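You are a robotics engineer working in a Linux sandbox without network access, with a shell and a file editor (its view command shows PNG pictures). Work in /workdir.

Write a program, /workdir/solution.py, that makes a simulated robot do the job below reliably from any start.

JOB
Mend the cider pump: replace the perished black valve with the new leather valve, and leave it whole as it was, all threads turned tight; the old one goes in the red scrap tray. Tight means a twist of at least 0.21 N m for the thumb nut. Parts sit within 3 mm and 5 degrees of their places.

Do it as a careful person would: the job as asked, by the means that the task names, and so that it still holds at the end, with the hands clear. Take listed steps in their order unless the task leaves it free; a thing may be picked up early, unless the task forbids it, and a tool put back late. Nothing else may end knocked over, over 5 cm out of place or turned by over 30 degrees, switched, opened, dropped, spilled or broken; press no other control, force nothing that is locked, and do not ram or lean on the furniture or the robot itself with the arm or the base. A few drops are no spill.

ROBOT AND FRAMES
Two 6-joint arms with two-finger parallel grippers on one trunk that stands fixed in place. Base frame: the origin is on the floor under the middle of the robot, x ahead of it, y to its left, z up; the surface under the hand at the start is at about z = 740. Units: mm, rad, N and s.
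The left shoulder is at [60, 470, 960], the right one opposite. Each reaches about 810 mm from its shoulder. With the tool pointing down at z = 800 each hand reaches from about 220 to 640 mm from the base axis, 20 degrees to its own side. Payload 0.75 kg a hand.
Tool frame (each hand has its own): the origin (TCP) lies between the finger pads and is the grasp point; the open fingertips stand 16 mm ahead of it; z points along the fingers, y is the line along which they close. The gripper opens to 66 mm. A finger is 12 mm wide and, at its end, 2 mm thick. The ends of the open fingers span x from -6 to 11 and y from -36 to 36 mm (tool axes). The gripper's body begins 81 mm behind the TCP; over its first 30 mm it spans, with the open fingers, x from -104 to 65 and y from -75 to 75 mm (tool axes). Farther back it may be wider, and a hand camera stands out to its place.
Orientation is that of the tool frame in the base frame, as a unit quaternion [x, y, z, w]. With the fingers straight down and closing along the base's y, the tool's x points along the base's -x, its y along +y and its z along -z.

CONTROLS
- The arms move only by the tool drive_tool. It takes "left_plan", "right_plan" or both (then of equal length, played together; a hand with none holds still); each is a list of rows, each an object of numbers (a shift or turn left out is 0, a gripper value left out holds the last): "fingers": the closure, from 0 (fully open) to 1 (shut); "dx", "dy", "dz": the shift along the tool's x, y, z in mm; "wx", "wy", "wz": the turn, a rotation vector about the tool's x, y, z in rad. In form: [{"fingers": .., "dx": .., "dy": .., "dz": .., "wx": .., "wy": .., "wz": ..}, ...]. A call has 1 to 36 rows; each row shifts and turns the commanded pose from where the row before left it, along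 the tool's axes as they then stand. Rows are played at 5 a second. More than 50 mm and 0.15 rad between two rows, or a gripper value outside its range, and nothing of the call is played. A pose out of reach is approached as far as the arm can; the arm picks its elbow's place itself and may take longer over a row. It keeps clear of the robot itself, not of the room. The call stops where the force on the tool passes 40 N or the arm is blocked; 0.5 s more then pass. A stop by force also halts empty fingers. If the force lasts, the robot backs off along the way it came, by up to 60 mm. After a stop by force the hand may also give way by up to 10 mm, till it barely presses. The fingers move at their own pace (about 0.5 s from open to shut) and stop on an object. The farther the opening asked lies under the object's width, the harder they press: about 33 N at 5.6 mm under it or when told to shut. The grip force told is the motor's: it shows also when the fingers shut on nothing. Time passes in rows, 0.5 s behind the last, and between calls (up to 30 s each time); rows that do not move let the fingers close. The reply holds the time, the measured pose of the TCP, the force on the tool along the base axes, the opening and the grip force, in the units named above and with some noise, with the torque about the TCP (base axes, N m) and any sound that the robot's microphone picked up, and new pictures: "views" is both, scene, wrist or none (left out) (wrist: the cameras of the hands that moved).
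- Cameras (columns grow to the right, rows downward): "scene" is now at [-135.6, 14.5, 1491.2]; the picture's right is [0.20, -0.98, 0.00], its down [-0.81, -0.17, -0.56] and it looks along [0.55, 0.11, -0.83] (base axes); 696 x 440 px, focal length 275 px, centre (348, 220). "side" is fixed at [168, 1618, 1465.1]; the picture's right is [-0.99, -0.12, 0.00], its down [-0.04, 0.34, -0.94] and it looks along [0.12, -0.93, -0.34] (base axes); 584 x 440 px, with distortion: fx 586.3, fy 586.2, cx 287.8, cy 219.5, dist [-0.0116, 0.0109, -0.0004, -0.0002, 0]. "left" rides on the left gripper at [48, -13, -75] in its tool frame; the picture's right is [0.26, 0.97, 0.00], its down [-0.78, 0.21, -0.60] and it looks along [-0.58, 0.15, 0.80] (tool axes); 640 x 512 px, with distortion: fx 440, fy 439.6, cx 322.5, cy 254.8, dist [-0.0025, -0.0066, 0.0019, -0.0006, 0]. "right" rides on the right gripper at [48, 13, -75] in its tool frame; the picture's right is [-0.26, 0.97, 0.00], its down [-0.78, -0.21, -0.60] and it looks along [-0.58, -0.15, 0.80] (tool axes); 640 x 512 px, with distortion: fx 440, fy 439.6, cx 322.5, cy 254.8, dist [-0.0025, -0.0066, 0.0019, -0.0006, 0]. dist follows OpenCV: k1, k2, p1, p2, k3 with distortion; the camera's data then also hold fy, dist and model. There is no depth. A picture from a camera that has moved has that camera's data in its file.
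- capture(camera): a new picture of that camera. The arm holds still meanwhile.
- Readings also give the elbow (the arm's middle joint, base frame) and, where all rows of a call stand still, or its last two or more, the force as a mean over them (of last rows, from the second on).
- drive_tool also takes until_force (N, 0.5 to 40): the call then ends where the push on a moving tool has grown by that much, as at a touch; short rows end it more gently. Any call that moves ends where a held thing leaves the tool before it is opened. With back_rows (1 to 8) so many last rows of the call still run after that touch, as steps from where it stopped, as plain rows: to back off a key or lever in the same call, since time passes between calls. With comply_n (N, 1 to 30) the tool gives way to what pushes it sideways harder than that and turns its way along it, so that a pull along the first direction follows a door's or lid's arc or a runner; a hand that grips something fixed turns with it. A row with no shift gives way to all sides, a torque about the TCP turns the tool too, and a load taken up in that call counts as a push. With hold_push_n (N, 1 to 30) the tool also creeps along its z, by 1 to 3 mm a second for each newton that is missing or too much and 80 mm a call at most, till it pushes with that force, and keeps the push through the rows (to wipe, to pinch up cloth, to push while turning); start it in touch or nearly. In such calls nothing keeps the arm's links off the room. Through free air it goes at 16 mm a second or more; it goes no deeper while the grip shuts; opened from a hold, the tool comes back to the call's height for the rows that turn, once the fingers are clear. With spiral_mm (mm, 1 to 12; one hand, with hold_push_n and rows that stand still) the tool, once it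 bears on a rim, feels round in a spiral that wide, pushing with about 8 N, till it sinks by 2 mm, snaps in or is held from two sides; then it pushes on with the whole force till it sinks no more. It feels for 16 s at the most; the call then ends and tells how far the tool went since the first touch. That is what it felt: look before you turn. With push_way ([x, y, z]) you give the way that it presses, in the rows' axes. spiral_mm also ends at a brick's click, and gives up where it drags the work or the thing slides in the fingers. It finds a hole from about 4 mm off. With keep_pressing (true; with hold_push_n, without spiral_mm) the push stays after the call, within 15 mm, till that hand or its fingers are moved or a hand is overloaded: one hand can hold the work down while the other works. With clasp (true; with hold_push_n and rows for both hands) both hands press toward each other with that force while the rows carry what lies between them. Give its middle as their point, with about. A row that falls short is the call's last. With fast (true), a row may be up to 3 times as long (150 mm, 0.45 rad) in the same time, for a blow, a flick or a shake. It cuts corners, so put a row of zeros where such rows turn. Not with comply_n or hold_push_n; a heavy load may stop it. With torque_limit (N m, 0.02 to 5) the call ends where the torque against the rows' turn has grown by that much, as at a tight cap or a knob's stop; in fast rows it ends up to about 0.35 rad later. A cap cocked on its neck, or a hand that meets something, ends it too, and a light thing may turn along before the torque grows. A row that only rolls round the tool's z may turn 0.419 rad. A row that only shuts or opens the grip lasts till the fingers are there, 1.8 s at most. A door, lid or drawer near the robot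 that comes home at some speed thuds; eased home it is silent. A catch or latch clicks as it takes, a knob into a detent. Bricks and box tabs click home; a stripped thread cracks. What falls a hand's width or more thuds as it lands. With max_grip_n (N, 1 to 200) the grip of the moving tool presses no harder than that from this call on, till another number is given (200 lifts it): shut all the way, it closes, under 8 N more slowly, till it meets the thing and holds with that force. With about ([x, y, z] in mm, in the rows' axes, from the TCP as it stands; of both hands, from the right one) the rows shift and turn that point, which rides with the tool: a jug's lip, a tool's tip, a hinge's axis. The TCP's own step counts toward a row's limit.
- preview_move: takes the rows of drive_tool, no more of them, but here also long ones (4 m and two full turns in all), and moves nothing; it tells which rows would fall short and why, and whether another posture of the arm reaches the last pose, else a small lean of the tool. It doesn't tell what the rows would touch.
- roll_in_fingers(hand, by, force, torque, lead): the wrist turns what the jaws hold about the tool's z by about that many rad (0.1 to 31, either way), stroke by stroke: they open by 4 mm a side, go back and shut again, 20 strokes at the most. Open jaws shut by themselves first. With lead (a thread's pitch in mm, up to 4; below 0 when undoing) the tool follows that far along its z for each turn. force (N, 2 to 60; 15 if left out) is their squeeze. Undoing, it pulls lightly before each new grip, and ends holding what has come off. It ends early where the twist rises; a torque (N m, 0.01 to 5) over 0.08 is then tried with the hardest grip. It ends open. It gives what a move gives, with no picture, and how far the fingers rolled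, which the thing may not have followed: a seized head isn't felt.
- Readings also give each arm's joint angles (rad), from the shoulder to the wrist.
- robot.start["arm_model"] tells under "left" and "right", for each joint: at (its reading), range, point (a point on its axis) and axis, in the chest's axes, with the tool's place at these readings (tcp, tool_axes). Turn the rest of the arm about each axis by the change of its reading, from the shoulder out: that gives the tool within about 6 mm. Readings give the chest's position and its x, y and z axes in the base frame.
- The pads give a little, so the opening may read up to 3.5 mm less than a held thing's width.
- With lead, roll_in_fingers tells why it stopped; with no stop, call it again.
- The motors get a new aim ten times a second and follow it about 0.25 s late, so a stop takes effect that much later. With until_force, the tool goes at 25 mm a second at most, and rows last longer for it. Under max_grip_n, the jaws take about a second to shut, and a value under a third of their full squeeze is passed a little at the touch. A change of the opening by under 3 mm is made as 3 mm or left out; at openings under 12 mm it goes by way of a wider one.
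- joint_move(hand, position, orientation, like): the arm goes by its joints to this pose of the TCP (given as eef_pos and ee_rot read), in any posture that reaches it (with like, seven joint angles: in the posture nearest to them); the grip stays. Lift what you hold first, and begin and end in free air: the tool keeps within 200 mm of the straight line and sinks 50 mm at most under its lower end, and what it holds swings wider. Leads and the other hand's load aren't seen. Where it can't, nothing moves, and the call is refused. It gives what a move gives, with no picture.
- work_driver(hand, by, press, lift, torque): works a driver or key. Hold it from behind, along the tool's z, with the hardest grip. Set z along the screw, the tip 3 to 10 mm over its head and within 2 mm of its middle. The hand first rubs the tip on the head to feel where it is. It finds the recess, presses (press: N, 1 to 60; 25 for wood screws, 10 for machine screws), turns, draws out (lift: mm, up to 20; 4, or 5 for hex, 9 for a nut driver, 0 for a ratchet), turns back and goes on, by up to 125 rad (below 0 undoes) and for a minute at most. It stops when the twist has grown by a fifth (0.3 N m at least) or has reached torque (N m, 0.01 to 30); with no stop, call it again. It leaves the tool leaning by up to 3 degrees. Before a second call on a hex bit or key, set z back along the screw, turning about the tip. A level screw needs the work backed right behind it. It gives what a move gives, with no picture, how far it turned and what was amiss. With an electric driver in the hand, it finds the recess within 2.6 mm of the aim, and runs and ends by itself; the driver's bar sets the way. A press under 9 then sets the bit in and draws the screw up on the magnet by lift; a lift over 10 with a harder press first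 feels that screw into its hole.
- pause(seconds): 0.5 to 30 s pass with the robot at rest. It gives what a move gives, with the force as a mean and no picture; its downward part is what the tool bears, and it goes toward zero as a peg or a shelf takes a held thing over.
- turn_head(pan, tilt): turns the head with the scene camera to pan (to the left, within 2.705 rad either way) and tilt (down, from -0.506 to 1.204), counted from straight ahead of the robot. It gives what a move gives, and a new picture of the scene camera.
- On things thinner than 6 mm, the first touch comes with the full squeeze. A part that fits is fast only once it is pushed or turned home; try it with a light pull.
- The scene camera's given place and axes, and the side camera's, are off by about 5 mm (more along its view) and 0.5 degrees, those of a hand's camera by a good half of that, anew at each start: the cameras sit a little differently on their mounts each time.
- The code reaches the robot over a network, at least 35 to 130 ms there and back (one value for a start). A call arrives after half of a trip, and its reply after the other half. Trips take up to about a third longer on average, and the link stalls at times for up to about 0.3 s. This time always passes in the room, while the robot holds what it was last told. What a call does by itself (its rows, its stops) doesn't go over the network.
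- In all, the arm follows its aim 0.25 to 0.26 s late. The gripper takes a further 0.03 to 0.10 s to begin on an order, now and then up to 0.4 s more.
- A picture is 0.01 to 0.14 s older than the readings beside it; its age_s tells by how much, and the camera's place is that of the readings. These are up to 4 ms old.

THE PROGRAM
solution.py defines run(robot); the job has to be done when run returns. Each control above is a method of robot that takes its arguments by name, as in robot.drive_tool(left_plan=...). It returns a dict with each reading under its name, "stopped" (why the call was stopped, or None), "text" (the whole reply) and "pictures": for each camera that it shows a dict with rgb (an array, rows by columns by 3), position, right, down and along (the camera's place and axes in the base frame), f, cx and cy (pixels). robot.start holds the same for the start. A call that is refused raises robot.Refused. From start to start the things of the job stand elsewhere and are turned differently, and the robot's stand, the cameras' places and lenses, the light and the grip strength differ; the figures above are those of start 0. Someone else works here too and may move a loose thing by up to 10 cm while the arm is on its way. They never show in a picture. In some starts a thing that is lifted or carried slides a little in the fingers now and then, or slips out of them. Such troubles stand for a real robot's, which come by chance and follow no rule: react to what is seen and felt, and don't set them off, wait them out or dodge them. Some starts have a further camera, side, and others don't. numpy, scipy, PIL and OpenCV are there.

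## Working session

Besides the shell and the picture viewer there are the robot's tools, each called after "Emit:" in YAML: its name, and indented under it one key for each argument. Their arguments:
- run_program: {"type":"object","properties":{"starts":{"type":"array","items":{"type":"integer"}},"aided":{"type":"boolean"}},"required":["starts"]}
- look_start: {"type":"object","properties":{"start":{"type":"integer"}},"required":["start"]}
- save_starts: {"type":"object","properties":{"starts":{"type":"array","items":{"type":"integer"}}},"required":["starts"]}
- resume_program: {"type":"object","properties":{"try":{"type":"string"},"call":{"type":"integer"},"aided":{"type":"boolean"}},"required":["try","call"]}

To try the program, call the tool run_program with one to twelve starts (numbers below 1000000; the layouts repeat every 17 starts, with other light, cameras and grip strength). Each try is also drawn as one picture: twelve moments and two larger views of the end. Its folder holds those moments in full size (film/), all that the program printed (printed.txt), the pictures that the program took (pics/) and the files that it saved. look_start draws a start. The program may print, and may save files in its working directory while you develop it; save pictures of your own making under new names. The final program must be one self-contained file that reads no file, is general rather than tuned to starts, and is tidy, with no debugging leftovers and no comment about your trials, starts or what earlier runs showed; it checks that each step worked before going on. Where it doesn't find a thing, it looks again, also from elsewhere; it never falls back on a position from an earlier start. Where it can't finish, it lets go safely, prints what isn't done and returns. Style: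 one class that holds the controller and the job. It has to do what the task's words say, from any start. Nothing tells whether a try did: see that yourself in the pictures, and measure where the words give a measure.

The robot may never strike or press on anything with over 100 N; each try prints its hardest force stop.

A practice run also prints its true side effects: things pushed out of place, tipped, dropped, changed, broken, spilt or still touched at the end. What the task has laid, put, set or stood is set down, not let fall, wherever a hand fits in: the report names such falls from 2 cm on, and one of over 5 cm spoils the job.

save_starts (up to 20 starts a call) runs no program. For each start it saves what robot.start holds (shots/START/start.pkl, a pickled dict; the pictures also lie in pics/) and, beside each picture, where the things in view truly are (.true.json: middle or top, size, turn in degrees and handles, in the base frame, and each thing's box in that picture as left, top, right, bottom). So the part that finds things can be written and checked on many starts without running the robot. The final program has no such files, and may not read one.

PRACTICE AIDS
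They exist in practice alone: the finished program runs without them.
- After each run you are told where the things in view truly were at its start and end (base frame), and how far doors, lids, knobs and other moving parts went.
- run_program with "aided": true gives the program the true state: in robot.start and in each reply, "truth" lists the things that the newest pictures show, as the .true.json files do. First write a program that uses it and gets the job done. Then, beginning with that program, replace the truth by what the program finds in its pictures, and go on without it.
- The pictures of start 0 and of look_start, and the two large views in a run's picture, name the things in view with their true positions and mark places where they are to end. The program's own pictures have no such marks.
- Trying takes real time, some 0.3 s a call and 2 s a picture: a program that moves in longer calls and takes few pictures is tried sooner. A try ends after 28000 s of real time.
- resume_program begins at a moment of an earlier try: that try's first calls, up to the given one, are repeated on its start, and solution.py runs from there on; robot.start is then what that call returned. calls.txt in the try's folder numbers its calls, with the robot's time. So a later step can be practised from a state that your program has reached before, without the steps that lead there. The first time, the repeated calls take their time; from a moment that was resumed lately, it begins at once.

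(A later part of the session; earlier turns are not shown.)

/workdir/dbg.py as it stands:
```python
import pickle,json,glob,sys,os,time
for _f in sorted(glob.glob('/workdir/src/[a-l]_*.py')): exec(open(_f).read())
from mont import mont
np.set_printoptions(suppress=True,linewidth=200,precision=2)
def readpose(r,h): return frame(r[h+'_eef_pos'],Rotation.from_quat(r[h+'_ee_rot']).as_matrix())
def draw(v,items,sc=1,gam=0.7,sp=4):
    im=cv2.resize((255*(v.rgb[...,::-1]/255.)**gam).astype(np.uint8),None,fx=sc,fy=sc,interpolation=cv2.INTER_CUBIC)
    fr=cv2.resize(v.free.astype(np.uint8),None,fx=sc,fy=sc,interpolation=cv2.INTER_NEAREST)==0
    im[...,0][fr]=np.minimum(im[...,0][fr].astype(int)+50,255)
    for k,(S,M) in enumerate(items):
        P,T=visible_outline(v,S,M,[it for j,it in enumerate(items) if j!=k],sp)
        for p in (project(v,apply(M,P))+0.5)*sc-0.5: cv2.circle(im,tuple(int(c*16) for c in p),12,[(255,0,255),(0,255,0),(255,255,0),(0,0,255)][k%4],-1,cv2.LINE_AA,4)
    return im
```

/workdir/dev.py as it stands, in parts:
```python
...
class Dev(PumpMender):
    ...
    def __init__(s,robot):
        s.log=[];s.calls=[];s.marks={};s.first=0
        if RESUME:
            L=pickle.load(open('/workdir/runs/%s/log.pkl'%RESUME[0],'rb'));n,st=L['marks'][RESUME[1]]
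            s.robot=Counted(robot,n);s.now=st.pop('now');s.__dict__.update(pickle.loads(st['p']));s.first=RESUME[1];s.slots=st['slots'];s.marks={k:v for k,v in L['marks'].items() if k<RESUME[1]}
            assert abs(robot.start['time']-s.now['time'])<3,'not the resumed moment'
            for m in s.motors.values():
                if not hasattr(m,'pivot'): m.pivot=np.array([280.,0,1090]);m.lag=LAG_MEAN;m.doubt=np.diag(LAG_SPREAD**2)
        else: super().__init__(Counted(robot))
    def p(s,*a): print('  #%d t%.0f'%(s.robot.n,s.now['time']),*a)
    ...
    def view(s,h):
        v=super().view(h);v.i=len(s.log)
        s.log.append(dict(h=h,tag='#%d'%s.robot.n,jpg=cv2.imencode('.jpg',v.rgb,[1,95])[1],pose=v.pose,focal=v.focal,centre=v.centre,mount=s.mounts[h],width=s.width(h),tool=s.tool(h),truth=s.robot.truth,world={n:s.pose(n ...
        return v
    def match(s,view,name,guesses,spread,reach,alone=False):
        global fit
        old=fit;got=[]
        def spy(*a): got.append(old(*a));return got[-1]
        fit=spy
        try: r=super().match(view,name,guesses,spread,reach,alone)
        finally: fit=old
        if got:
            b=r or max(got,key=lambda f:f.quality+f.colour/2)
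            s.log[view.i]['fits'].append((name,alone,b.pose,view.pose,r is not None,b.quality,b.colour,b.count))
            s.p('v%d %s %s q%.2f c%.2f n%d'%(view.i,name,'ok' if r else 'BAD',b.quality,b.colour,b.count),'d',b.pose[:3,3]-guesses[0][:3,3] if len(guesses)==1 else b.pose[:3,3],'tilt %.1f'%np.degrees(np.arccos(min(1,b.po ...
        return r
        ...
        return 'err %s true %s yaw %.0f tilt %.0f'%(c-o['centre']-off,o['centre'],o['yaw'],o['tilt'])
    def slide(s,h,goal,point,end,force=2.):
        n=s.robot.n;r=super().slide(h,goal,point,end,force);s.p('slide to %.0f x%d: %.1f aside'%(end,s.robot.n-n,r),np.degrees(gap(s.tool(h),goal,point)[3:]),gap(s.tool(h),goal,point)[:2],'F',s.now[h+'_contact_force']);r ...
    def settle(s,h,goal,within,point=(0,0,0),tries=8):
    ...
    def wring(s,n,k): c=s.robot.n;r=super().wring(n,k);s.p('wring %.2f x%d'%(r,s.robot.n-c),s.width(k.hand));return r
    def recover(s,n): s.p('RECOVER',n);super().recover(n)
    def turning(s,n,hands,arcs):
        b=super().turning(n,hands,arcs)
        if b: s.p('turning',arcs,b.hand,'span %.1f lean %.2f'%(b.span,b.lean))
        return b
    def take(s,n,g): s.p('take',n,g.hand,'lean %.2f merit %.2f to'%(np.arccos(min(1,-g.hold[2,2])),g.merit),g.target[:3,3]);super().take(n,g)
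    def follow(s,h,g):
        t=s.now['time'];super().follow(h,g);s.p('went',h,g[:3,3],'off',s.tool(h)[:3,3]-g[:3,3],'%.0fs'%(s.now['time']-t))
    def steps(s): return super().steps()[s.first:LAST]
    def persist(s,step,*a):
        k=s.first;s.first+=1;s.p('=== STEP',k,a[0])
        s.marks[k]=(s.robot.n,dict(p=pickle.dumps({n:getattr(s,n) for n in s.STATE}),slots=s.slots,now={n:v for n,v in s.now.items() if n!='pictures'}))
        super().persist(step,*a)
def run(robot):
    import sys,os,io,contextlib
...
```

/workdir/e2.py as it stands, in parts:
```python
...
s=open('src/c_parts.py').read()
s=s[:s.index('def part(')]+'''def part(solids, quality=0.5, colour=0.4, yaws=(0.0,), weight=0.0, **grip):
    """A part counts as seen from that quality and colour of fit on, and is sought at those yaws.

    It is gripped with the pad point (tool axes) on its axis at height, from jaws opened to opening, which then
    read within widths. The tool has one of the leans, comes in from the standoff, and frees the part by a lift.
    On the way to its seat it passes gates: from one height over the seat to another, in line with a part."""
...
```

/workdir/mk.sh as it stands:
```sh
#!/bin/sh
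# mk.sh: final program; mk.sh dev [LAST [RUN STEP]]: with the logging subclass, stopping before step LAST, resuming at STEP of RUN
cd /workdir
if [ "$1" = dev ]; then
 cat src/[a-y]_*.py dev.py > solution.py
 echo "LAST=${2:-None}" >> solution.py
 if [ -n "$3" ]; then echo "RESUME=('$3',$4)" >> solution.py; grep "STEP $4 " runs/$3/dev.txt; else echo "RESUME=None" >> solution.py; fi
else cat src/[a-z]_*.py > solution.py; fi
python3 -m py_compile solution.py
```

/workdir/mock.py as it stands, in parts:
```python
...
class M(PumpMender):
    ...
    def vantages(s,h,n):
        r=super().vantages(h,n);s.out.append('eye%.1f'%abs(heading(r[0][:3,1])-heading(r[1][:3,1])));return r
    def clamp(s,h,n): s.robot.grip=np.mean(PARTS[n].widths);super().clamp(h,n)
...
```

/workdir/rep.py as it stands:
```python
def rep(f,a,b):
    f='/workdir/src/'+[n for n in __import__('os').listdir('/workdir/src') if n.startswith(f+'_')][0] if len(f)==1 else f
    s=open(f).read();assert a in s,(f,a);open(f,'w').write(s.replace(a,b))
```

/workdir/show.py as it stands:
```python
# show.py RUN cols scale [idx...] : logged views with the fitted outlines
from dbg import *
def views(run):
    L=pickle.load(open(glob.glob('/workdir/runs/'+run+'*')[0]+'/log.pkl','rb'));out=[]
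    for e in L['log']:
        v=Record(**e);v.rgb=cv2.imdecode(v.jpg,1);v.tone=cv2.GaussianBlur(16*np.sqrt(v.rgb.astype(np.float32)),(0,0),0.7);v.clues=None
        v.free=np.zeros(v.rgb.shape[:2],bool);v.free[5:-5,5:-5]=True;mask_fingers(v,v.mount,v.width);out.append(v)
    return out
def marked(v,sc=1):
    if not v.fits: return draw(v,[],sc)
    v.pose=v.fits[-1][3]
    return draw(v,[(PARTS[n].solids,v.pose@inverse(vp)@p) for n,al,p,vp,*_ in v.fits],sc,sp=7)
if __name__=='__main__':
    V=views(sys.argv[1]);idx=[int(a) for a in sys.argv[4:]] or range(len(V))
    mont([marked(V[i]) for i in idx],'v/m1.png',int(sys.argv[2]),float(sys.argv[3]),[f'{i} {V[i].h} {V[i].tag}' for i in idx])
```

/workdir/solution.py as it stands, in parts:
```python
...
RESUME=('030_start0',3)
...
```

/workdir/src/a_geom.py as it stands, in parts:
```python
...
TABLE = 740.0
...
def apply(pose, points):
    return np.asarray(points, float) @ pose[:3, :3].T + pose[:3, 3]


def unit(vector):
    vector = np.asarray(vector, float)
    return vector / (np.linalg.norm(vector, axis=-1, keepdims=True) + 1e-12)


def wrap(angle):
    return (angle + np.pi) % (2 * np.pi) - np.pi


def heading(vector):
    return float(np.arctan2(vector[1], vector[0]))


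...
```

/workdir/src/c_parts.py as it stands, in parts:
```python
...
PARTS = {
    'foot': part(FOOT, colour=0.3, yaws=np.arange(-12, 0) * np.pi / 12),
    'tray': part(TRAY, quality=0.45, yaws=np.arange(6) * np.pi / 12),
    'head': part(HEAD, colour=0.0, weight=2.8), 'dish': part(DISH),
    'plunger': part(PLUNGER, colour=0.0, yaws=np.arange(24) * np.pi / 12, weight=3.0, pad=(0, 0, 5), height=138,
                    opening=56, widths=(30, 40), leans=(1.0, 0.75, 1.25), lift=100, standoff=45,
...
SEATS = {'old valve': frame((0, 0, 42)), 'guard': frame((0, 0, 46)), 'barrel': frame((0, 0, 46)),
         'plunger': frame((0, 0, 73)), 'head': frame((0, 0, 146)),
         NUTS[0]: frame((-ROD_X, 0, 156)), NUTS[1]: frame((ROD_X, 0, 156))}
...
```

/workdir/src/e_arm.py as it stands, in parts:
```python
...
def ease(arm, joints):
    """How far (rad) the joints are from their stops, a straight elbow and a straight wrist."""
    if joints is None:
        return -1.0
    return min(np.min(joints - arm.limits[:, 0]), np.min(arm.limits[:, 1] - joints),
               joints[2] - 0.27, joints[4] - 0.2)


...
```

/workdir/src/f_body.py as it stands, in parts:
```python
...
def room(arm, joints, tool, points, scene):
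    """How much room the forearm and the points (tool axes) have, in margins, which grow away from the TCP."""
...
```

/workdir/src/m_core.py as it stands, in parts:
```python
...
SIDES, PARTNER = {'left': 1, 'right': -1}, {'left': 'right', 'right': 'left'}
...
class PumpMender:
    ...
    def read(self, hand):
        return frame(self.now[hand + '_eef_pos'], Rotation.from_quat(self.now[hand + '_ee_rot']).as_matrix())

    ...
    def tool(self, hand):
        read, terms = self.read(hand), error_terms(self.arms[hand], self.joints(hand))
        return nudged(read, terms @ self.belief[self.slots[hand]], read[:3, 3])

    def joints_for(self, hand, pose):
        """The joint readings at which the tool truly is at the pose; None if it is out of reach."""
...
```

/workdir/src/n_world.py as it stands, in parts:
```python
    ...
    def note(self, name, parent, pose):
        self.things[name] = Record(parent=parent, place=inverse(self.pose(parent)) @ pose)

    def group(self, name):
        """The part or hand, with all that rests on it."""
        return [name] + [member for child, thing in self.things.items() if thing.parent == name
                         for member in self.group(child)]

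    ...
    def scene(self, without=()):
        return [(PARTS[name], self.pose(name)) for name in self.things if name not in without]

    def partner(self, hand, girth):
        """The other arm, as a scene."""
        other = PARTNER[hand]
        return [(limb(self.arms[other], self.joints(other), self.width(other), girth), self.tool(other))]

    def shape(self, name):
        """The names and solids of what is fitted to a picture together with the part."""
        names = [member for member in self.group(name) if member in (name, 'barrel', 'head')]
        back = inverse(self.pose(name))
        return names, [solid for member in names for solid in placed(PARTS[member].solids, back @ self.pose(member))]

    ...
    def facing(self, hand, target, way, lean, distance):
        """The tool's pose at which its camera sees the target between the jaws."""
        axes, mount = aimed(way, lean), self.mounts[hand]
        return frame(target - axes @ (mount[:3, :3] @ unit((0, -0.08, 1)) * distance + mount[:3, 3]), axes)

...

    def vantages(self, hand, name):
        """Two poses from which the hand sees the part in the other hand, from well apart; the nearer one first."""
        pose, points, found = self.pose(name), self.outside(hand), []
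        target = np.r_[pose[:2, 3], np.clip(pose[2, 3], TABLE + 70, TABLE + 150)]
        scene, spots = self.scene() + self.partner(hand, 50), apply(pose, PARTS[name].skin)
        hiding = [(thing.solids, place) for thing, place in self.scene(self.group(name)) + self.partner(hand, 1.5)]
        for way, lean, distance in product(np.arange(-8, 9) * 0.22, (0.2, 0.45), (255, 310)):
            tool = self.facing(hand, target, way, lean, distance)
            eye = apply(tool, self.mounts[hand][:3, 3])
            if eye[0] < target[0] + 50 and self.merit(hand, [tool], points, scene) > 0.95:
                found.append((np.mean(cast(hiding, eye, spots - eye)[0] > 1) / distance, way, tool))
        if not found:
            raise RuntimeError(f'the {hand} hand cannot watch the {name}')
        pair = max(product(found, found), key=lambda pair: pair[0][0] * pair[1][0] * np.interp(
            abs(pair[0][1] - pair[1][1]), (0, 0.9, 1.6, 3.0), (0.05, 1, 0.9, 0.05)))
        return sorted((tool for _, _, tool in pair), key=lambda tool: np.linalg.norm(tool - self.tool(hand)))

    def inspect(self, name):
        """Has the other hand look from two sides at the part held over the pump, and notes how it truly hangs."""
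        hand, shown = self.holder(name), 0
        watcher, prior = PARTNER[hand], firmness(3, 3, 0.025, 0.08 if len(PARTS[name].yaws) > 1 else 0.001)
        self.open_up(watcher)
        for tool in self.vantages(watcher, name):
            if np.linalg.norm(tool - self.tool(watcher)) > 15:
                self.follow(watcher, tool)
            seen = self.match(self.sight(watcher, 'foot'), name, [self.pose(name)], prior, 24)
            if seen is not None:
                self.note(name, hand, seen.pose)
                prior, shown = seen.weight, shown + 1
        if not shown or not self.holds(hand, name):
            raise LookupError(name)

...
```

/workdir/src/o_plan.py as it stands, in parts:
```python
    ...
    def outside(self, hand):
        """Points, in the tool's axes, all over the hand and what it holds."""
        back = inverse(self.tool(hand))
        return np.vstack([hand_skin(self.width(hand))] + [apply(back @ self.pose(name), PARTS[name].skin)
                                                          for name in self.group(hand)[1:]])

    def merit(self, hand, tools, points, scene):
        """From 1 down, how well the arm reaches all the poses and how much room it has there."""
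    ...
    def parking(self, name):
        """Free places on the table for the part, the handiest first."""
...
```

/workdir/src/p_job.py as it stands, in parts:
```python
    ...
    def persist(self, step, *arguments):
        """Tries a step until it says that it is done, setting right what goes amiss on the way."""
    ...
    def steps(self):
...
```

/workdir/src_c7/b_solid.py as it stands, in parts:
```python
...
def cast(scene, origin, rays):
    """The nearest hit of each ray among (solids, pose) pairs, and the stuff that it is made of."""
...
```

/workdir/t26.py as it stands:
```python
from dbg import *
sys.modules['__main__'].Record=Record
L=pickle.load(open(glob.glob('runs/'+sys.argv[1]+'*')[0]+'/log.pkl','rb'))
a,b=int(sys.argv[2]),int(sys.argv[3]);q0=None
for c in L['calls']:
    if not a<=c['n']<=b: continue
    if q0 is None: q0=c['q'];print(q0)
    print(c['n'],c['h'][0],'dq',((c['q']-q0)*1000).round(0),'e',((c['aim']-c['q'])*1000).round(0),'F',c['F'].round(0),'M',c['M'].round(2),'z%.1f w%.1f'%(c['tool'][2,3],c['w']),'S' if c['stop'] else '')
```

```bash
cd /workdir; cat > t34.py <<'E'
from mock import *
class Q(M):
    def vantages(s,hand,name):
        pose,points=s.pose(name),s.outside(hand)
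        target=np.r_[pose[:2,3],np.clip(pose[2,3],TABLE+70,TABLE+150)]
        spots=apply(pose,PARTS[name].skin)
        hiding=[(t.solids,p) for t,p in s.scene(s.group(name))+s.partner(hand,1.5)]
        w=s.tool(PARTNER[hand]);print(name,hand,'worker way %.2f lean %.2f'%(wrap(heading(w[:3,1])-1.57),np.arccos(-w[2,2])))
        for lean,d in product((.2,.45),(255,310,370)):
            o=[]
            for way in np.arange(-2,9)*.22*-SIDES[hand]:
                T=s.facing(hand,target,way,lean,d);eye=apply(T,s.mounts[hand][:3,3]);q=s.joints_for(hand,T);e=ease(s.arms[hand],q)
                if e<.1: o.append('   -    ');continue
                r1=room(s.arms[hand],q,T,points,s.scene());r2=room(s.arms[hand],q,T,points,s.partner(hand,50))
                o.append('%s%s%s%s%3d '%('e' if e<.29 else ' ','s' if r1<.95 else ' ','p' if r2<.95 else ' ','x' if eye[0]>target[0]+50 else ' ',100*np.mean(cast(hiding,eye,spots-eye)[0]>1)))
            print('  ',lean,d,''.join(o))
        return [s.tool(hand)]
    def sight(s,*a): pass
    def unscrew(s,n): s.note(n,'table',s.parking(n)[0]);return True
    def tighten(s,n): return True
for i in map(int,sys.argv[1:]):
    m=Q(i)
    for st in m.steps(): m.persist(*st[1:])
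E
export OMP_NUM_THREADS=1; (python3 t34.py 0 > v/a.txt 2>&1 &  python3 t34.py 3 > v/b.txt 2>&1; wait); cat v/a.txt v/b.txt
```

```text
new valve right worker way -0.20 lean 0.61
   0.2 255    -       -    e p   0   p   0   p   0   p   0   p   0   p  17   p  24   p  35   p  43 
   0.2 310    -       -       -      p   0   p   3   p   0   p   1   p  17   p  24   p  35   p  44 
   0.2 370    -       -       -      p   0   p   3   p   2       4      18      24      35      44 
   0.45 255    -       -      p   0   p   6   p  31   p  36   p  32   p  22   p  34   p  42   p  49 
   0.45 310    -       -      p   0   p   9   p  32   p  36   p  33      23      34      44      49 
   0.45 370    -       -      p   0   p   9   p  32      35      34      25      36      44      49 
guard right worker way -0.30 lean 0.76
   0.2 255    -       -    e p   0   p   0   p   0   p   0   p   0   p  11   p  22   p  40   p  52 
   0.2 310    -       -       -      p   0   p   0   p   0   p   1   p   8   p  24   p  40   p  53 
   0.2 370    -       -       -      p   0   p   0       0       1       8      25      41      53 
   0.45 255    -       -      p   0   p   5   p  17   p  14   p  10   p  10   p  26   p  40   p  54 
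   0.45 310    -       -      p   0   p   5   p  15   p  15      11      10      26      40      52 
   0.45 370    -       -      p   0   p   5      15      15      11       9      27      41      53 
barrel right worker way -1.80 lean 0.91
   0.2 255    -       -    e p  68   p  73   p  79   p  83   p  86   p  83   p  88   p  91   p  86 
   0.2 310    -       -       -      p  74   p  78   p  83   p  86      82      88      92      85 
   0.2 370    -       -       -         73      78      82      86      83      88      91      85 
   0.45 255    -       -      p  76   p  79   p  82   p  85   p  88      76      86      87      82 
   0.45 310    -       -         77      79      82      85      87      80      86      88      80 
   0.45 370    -       -         75      79      82      85      87      80      86      88      79 
plunger right worker way -0.10 lean 0.99
   0.2 255    -       -       -    e p  46   p  54   p  59   p  57   p  57   p  60   p  65   p  69 
   0.2 310    -       -       -       -      p  49   p  53   p  52   p  55   p  58   p  65   p  70 
   0.2 370    -       -       -       -      p  46   p  50   p  50   p  54   p  58      64      69 
   0.45 255    -       -      p  65   p  65   p  77   p  72   p  68   p  65   p  66   p  70   p  74 
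   0.45 310    -       -    e p  51   p  51   p  66   p  67   p  64   p  61   p  62   p  68   p  72 
   0.45 370    -       -       -      p  50   p  61   p  62   p  58      59      61      67      72 
second nut left worker way 1.78 lean 0.00
   0.2 255    -       -      p   1   p   5   p  20   p  35   p  54   p  71   p  79   p  84   p  72 
   0.2 310    -       -      p   1   p   5   p  18   p  35   p  52   p  71   p  66   p  74   p  59 
   0.2 370    -       -       -          5   p  18   p  35   p  50   p  71      50      61   p  47 
   0.45 255    -      p   1   p  13   p  25   p  35   p  49   p  61   p  71   p  79   p  84   p  40 
   0.45 310    -       -      p  11      25      33   p  47   p  61   p  71   p  79   p  84   p  47 
   0.45 370    -       -         11      25      33      47      59      71      79      84      50 
first nut right worker way -1.35 lean 0.00
   0.2 255    -       -       -       -       -    e p   5   p  22   p  30   p  33   p  55    -    
   0.2 310    -       -       -       -       -      p   3   p  18   p  32   p  33   p  57 e p  61 
   0.2 370    -       -       -       -       -          3   p  18   p  32   p  40   p  59 e    45 
   0.45 255    -       -       -    e p   3   p  10   p  23   p  32   p   3   p   1   p   6   p  55 
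   0.45 310    -       -       -    e p   3      10      23      30   p   1   p   3   p  13   p  57 
   0.45 370    -       -       -       -         10      23      30       3       5      18      59 
new valve left worker way 0.23 lean 0.59
   0.2 255    -       -       -      p   0   p   2   p   0   p   0   p  15   p  27   p  38   p  50 
   0.2 310    -       -       -      p   0   p   3   p   1   p   2   p  15   p  29   p  39   p  49 
   0.2 370    -       -       -    e p   0   p   4   p   3       3      17      29      38      50 
   0.45 255    -       -    e p   0   p   9   p  39   p  37   p  31   p  30   p  39   p  42   p  54 
   0.45 310    -       -    e p   0   p   9   p  37   p  39   p  31      29      40      42      54 
   0.45 370    -       -       -      p  10   p  36      39      29      29      40      44      54 
guard left worker way 0.33 lean 0.90
   0.2 255    -       -       -      p   0   p   0   p   0   p   2   p   8   p  34   p  48   p  57 
   0.2 310    -       -       -      p   0   p   0   p   0   p   2   p  11   p  35      50      57 
   0.2 370    -       -       -    e p   0   p   0       0       6      14      36      50      57 
   0.45 255    -       -      p   0   p   2   p   5   p   4   p   7   p  15   p  30   p  42   p  54 
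   0.45 310    -       -    e p   0   p   2   p   6   p   5       8      18      31      44      54 
   0.45 370    -       -       -      p   2       6       5       7      19      31      44      54 
barrel left worker way 1.84 lean 0.90
   0.2 255    -       -       -      p  75   p  79   p  83   p  81   p  85   p  90   p  86   p  93 
   0.2 310    -       -       -    e p  73   p  79   p  83      82      85      91      89      92 
   0.2 370    -       -       -       -         79      82      80      85      90      91      92 
   0.45 255    -       -      p  77   p  79   p  82   p  86   p  75      86      86      79      93 
   0.45 310    -       -    e    77      79      82      86      74      86      89      84      92 
   0.45 370    -       -       -         80      83      85      73      86      88      84      92 
plunger left worker way 0.03 lean 1.00
   0.2 255    -       -       -       -      p  45   p  61   p  57   p  57   p  59   p  62   p  70 
   0.2 310    -       -       -       -      p  42   p  54   p  52   p  53   p  58   p  62   p  69 
   0.2 370    -       -       -       -    e p  39   p  50   p  50   p  51   p  56      62      68 
   0.45 255    -       -       -      p  65   p  69   p  76   p  69   p  66   p  65   p  67   p  72 
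   0.45 310    -       -       -      p  51   p  58   p  68   p  65   p  62   p  62   p  66   p  72 
   0.45 370    -       -       -      p  50   p  54   p  63   p  59      58      60      64      72 
second nut left worker way -0.50 lean 0.00
   0.2 255    -       -       -       -       -       -       -    e p  55    -       -       -    
   0.2 310    -       -       -       -       -       -      p  76   p  55   p  23 e p  18    -    
   0.2 370    -       -       -       -       -       -         76   p  54   p  25   p  18    -    
   0.45 255    -       -       -       -      p  79   p  84   p  52   p   3   p   0   p   0   p  18 
   0.45 310    -       -       -       -         79      84      54       8   p   0   p   0      18 
   0.45 370    -       -       -       -         79      84      52      15       1       0      15 
first nut right worker way -0.50 lean 0.09
   0.2 255    -      p  84   p  72   p  49   p  27   p  10   p   0   p   0   p   1   p  11   p  32 
   0.2 310    -       -      p  64   p  45   p  27   p   8   p   0   p   0   p   1   p  11   p  30 
   0.2 370    -       -    e p  54   p  44   p  25   p   6   p   0       0       1      11   p  32 
   0.45 255    -      p  84   p  74   p  52   p  33   p  23   p  10   p   1   p  18   p  30   p  25 
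   0.45 310    -      p  84   p  72   p  49   p  32      23       8       3      13      30      28 
   0.45 370    -       -         72      49      32      23       6       5      13      30      30 
```

```bash
cd /workdir; cat > e3.py <<'E'
from rep import rep
s=open('src/n_world.py').read()
a=s.index("    def vantages(");b=s.index("    def inspect(")
s=s[:a]+'''    def vantages(self, hand, name):
        """The two poses from which the hand best sees where the part in the other hand is; the nearer one first."""
        pose, points, tools, gains = self.pose(name), self.outside(hand), [], []
        target = np.r_[pose[:2, 3], np.clip(pose[2, 3], TABLE + 70, TABLE + 150)]
        scene, spots = self.scene() + self.partner(hand, 50), apply(pose, PARTS[name].skin)
        hiding = [(thing.solids, place) for thing, place in self.scene(self.group(name)) + self.partner(hand, 1.5)]
        for way, lean in product(np.arange(-11, 12) * 0.22, (0.0, 0.22, 0.45)):
            for distance in (255, 300, 350, 420):
                tool = self.facing(hand, target, way, lean, distance)
                eye = apply(tool, self.mounts[hand][:3, 3])
                if eye[0] < 540 and self.merit(hand, [tool], points, scene) > 0.75:
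                    shown, ray = np.mean(cast(hiding, eye, spots - eye)[0] > 1), unit(target - eye)
                    gains.append((1000 * shown / distance) ** 2 * (np.eye(3) - np.outer(ray, ray)))
                    tools.append(tool)
                    break
        if not tools:
            raise RuntimeError(f'the {hand} hand cannot watch the {name}')
        gains, tools = np.array(gains), np.array(tools)
        doubts = np.linalg.inv(np.eye(3) / 4 + gains[:, None] + gains)
        away = np.linalg.norm(tools[:, :3, 3] - self.tool(hand)[:3, 3], axis=1)
        apart = np.linalg.norm(tools[:, None, :3, 3] - tools[:, :3, 3], axis=2)
        costs = np.log(doubts[..., 0, 0] + doubts[..., 1, 1]) + (away[:, None] + apart) / 800
        return tools[list(np.unravel_index(costs.argmin(), costs.shape))]

'''+s[b:]
open('src/n_world.py','w').write(s)
rep('mock.py',"s.out.append('eye%.1f'%abs(heading(r[0][:3,1])-heading(r[1][:3,1])))","s.out.append('eye'+'+'.join('%.1f/%.1f'%(wrap(heading(t[:3,1])-1.57),np.arccos(min(1,-t[2,2]))) for t in r))")
E
python3 e3.py; export OMP_NUM_THREADS=1; (python3 mock.py 0 1 > v/a.txt 2>&1 &  python3 mock.py 3 16 > v/b.txt 2>&1; wait); cat v/a.txt v/b.txt
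```

```text
0 [391.  52.] -109 OK sim 1098 cpu 74 views 105 roll 1.2/0.00 >(445,240) >(445,-320) plu:l1.0 m1.0 >(285,280) bar:l0.9 m1.0 >(285,440) gua:l0.8 m1.0 >(285,160) old:r0.8 m1.0 new:l0.6 m1.0 eye2.2/0.2+0.7/0.4 slide!-2/-4 gua:l0.8 m1.0 eye1.5/0.0+2.2/0.2 bar:l0.9 m1.0 eye2.0/0.2+0.2/0.4 plu:l1.0 m1.0 eye1.3/0.4+2.2/0.4 sec:r0.0 m1.0 eye-1.5/0.5+-0.4/0.4 fir:l0.0 m1.0 eye2.0/0.4+0.9/0.5
1 [463.  55.] -62 OK sim 1524 cpu 69 views 185 roll 1.2/0.00 >(413,200) >(381,-200) plu:l1.0 m1.0 >(285,440) bar:l0.9 m0.9 >(285,240) gua:l0.8 m1.0 >(349,200) old:r0.6 m1.0 new:l0.6 m1.0 eye1.1/0.4+2.0/0.4 gua:l0.8 m1.0 eye1.3/0.4+1.3/0.4 bar:l0.9 m0.9 eye2.0/0.4+0.4/0.4 plu:l1.0 m1.0 eye1.1/0.4+2.0/0.4 sec:r0.4 m1.0 eye-1.8/0.2+-0.7/0.4 fir:l0.0 m1.0 eye1.5/0.5+0.4/0.4
3 [403. -72.] -61 OK sim 1147 cpu 86 views 112 rolr 1.2/0.00 >(285,-200) >(445,-440) plu:r1.0 m1.0 >(285,-440) bar:r0.9 m1.0 >(285,-320) gua:r0.9 m0.9 >(285,120) old:r0.6 m1.0 new:l0.6 m1.0 >(381,120) new:r0.6 m0.7 eye-2.2/0.4+-0.7/0.4 gua:r0.9 m0.9 eye-1.5/0.0+-2.2/0.4 bar:r0.9 m1.0 eye-2.2/0.4+-0.7/0.4 plu:r1.0 m1.0 eye-2.0/0.4+-0.9/0.5 sec:r0.0 m1.0 eye-0.9/0.2+-0.4/0.4 fir:r0.0 m1.0 eye-1.1/0.4+-0.4/0.2
16 [309.  69.] -130 OK sim 1126 cpu 72 views 107 roll 1.2/0.00 >(445,200) >(349,-200) plu:r1.2 m1.0 >(285,-360) bar:r1.2 m1.0 >(413,-440) gua:l0.9 m1.0 >(349,280) old:r0.6 m1.0 new:l0.6 m1.0 eye1.5/0.5+2.4/0.4 gua:l0.9 m1.0 eye1.5/0.5+2.4/0.2 bar:r1.2 m1.0 eye-1.3/0.4+-2.4/0.4 plu:r1.2 m1.0 eye-1.1/0.2+-2.4/0.4 sec:r0.0 m1.0 eye-2.0/0.4+-1.3/0.4 fir:l0.0 m1.0 eye2.0/0.4+1.3/0.2
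```

```bash
cd /workdir; cat > e3.py <<'E'
from rep import rep
d='dev.py'
rep(d,"TRUE={","MAXREC=3\nTRUE={'plunger':'pump plunger',")
rep(d,"        if RESUME:\n","        s.nrec=0\n        if RESUME and robot.start['time']>5:\n")
rep(d,"            for m in s.motors.values():\n","            if s.things.pop('knob',0):\n                for n in ('plunger','head'): s.things[n]=Record(parent='foot',place=SEATS[n].copy())\n            for m in s.motors.values():\n")
rep(d,"def match(s,view,name,guesses,spread,reach,alone=False):","def match(s,view,name,guesses,spread,reach):")
rep(d,"super().match(view,name,guesses,spread,reach,alone)","super().match(view,name,guesses,spread,reach)")
rep(d,"append((name,alone,b.pose","append((name,s.shape(name)[1],b.pose")
rep(d,"world={n:s.pose(n) for n in s.things},","world={n:s.pose(n) for n in s.things},hiding=v.hiding,parents={n:t.parent for n,t in s.things.items()},")
rep(d,"def slide(s,h,goal,point,end,force=2.):","def slide(s,h,goal,point,end,stride=5.):")
rep(d,"super().slide(h,goal,point,end,force)","super().slide(h,goal,point,end,stride)")
rep(d,"    def recover(s,n): s.p('RECOVER',n);super().recover(n)\n","""    def recover(s,n):
        s.p('RECOVER',n,[l.strip()[-30:] for l in traceback.format_exception(s.why)[-3:-1] for l in l.split('\\n')[:1]] if s.why else '');s.nrec+=1
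        if s.nrec>MAXREC: raise RuntimeError('dev limit')
        super().recover(n)
    why=None
    def rise(s,n,p): r=super().rise(n,p);s.p('rise %.1f'%r);return r
    def pass_gate(s,n,p,g): s.p('gate',n,g);super().pass_gate(n,p,g)
""")
rep(d,"        super().persist(step,*a)\n","""        def spy(*a):
            try: return step(*a)
            except LookupError as e: s.why=e;raise
        super().persist(spy,*a)
""")
rep('show.py',"[(PARTS[n].solids,v.pose","[(PARTS[n].solids if isinstance(al,bool) else al,v.pose")
E
python3 e3.py; grep -n "Record" dbg.py t26.py | head; sed -i 's/^def views/sys.modules["__main__"].Record=Record\ndef views/' show.py; sh mk.sh dev None 030_start0 3
```

```text
t26.py:2:sys.modules['__main__'].Record=Record
  #338 t560 === STEP 3 barrel
```

Emit:
resume_program:
  try: "030_start0"
  call: 338
  aided: true

```text
start 0: the program ran to its end; ended at 964 s after 269 calls; force stops 0; side effects: none; picture: runs/039_start0/film.png
truly, at the start (base frame, mm): cider pump foot middle [391.0, 52.0, 822.0], turned -109.0 degrees; new leather valve middle [450.0, 390.0, 753.0], turned -90.0 degrees; copper barrel middle [391.0, 52.0, 836.0], turned -109.0 degrees; pump plunger middle [391.0, 52.0, 875.0], turned -109.0 degrees; pump head middle [374.0, 58.0, 899.0], turned -109.0 degrees; thumb nut middle [410.0, 107.0, 905.0], turned -109.0 degrees; thumb nut middle [372.0, -3.0, 905.0], turned -109.0 degrees; plunger grip middle [391.0, 52.0, 946.0], turned -109.0 degrees; red scrap tray top [457.0, -178.0, 744.0], turned -85.0 degrees; red scrap tray middle [457.0, -178.0, 752.0], turned -85.0 degrees
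truly, at the end (base frame, mm): cider pump foot middle [389.0, 64.0, 822.0], turned -106.0 degrees; new leather valve middle [388.0, 64.0, 791.0], turned -155.0 degrees; valve guard middle [284.0, -77.0, 753.0], turned 170.0 degrees; copper barrel middle [283.0, 201.0, 790.0], turned -168.0 degrees; pump plunger middle [283.0, 316.0, 802.0], turned -53.0 degrees; pump head middle [268.0, 305.0, 779.0], turned -52.0 degrees; thumb nut middle [443.0, 243.0, 749.0], turned 34.0 degrees; thumb nut middle [377.0, 236.0, 749.0], turned 111.0 degrees; plunger grip middle [283.0, 316.0, 873.0], turned -53.0 degrees; perished black valve middle [460.0, -169.0, 753.0], turned -150.0 degrees; red scrap tray top [457.0, -178.0, 744.0], turned -85.0 degrees; white spares dish middle [450.0, 390.0, 746.0], turned -90.0 degrees; red scrap tray middle [457.0, -178.0, 752.0], turned -85.0 degrees
t964 #518 t829 RECOVER guard ['on.py", line 1419, in approach', 'ution.py", line 1141, in sight'] | Stopped, as I cannot get the guard to its place. Not done: put back the valve guard; put back the barrel; put  | steps done: 5
```

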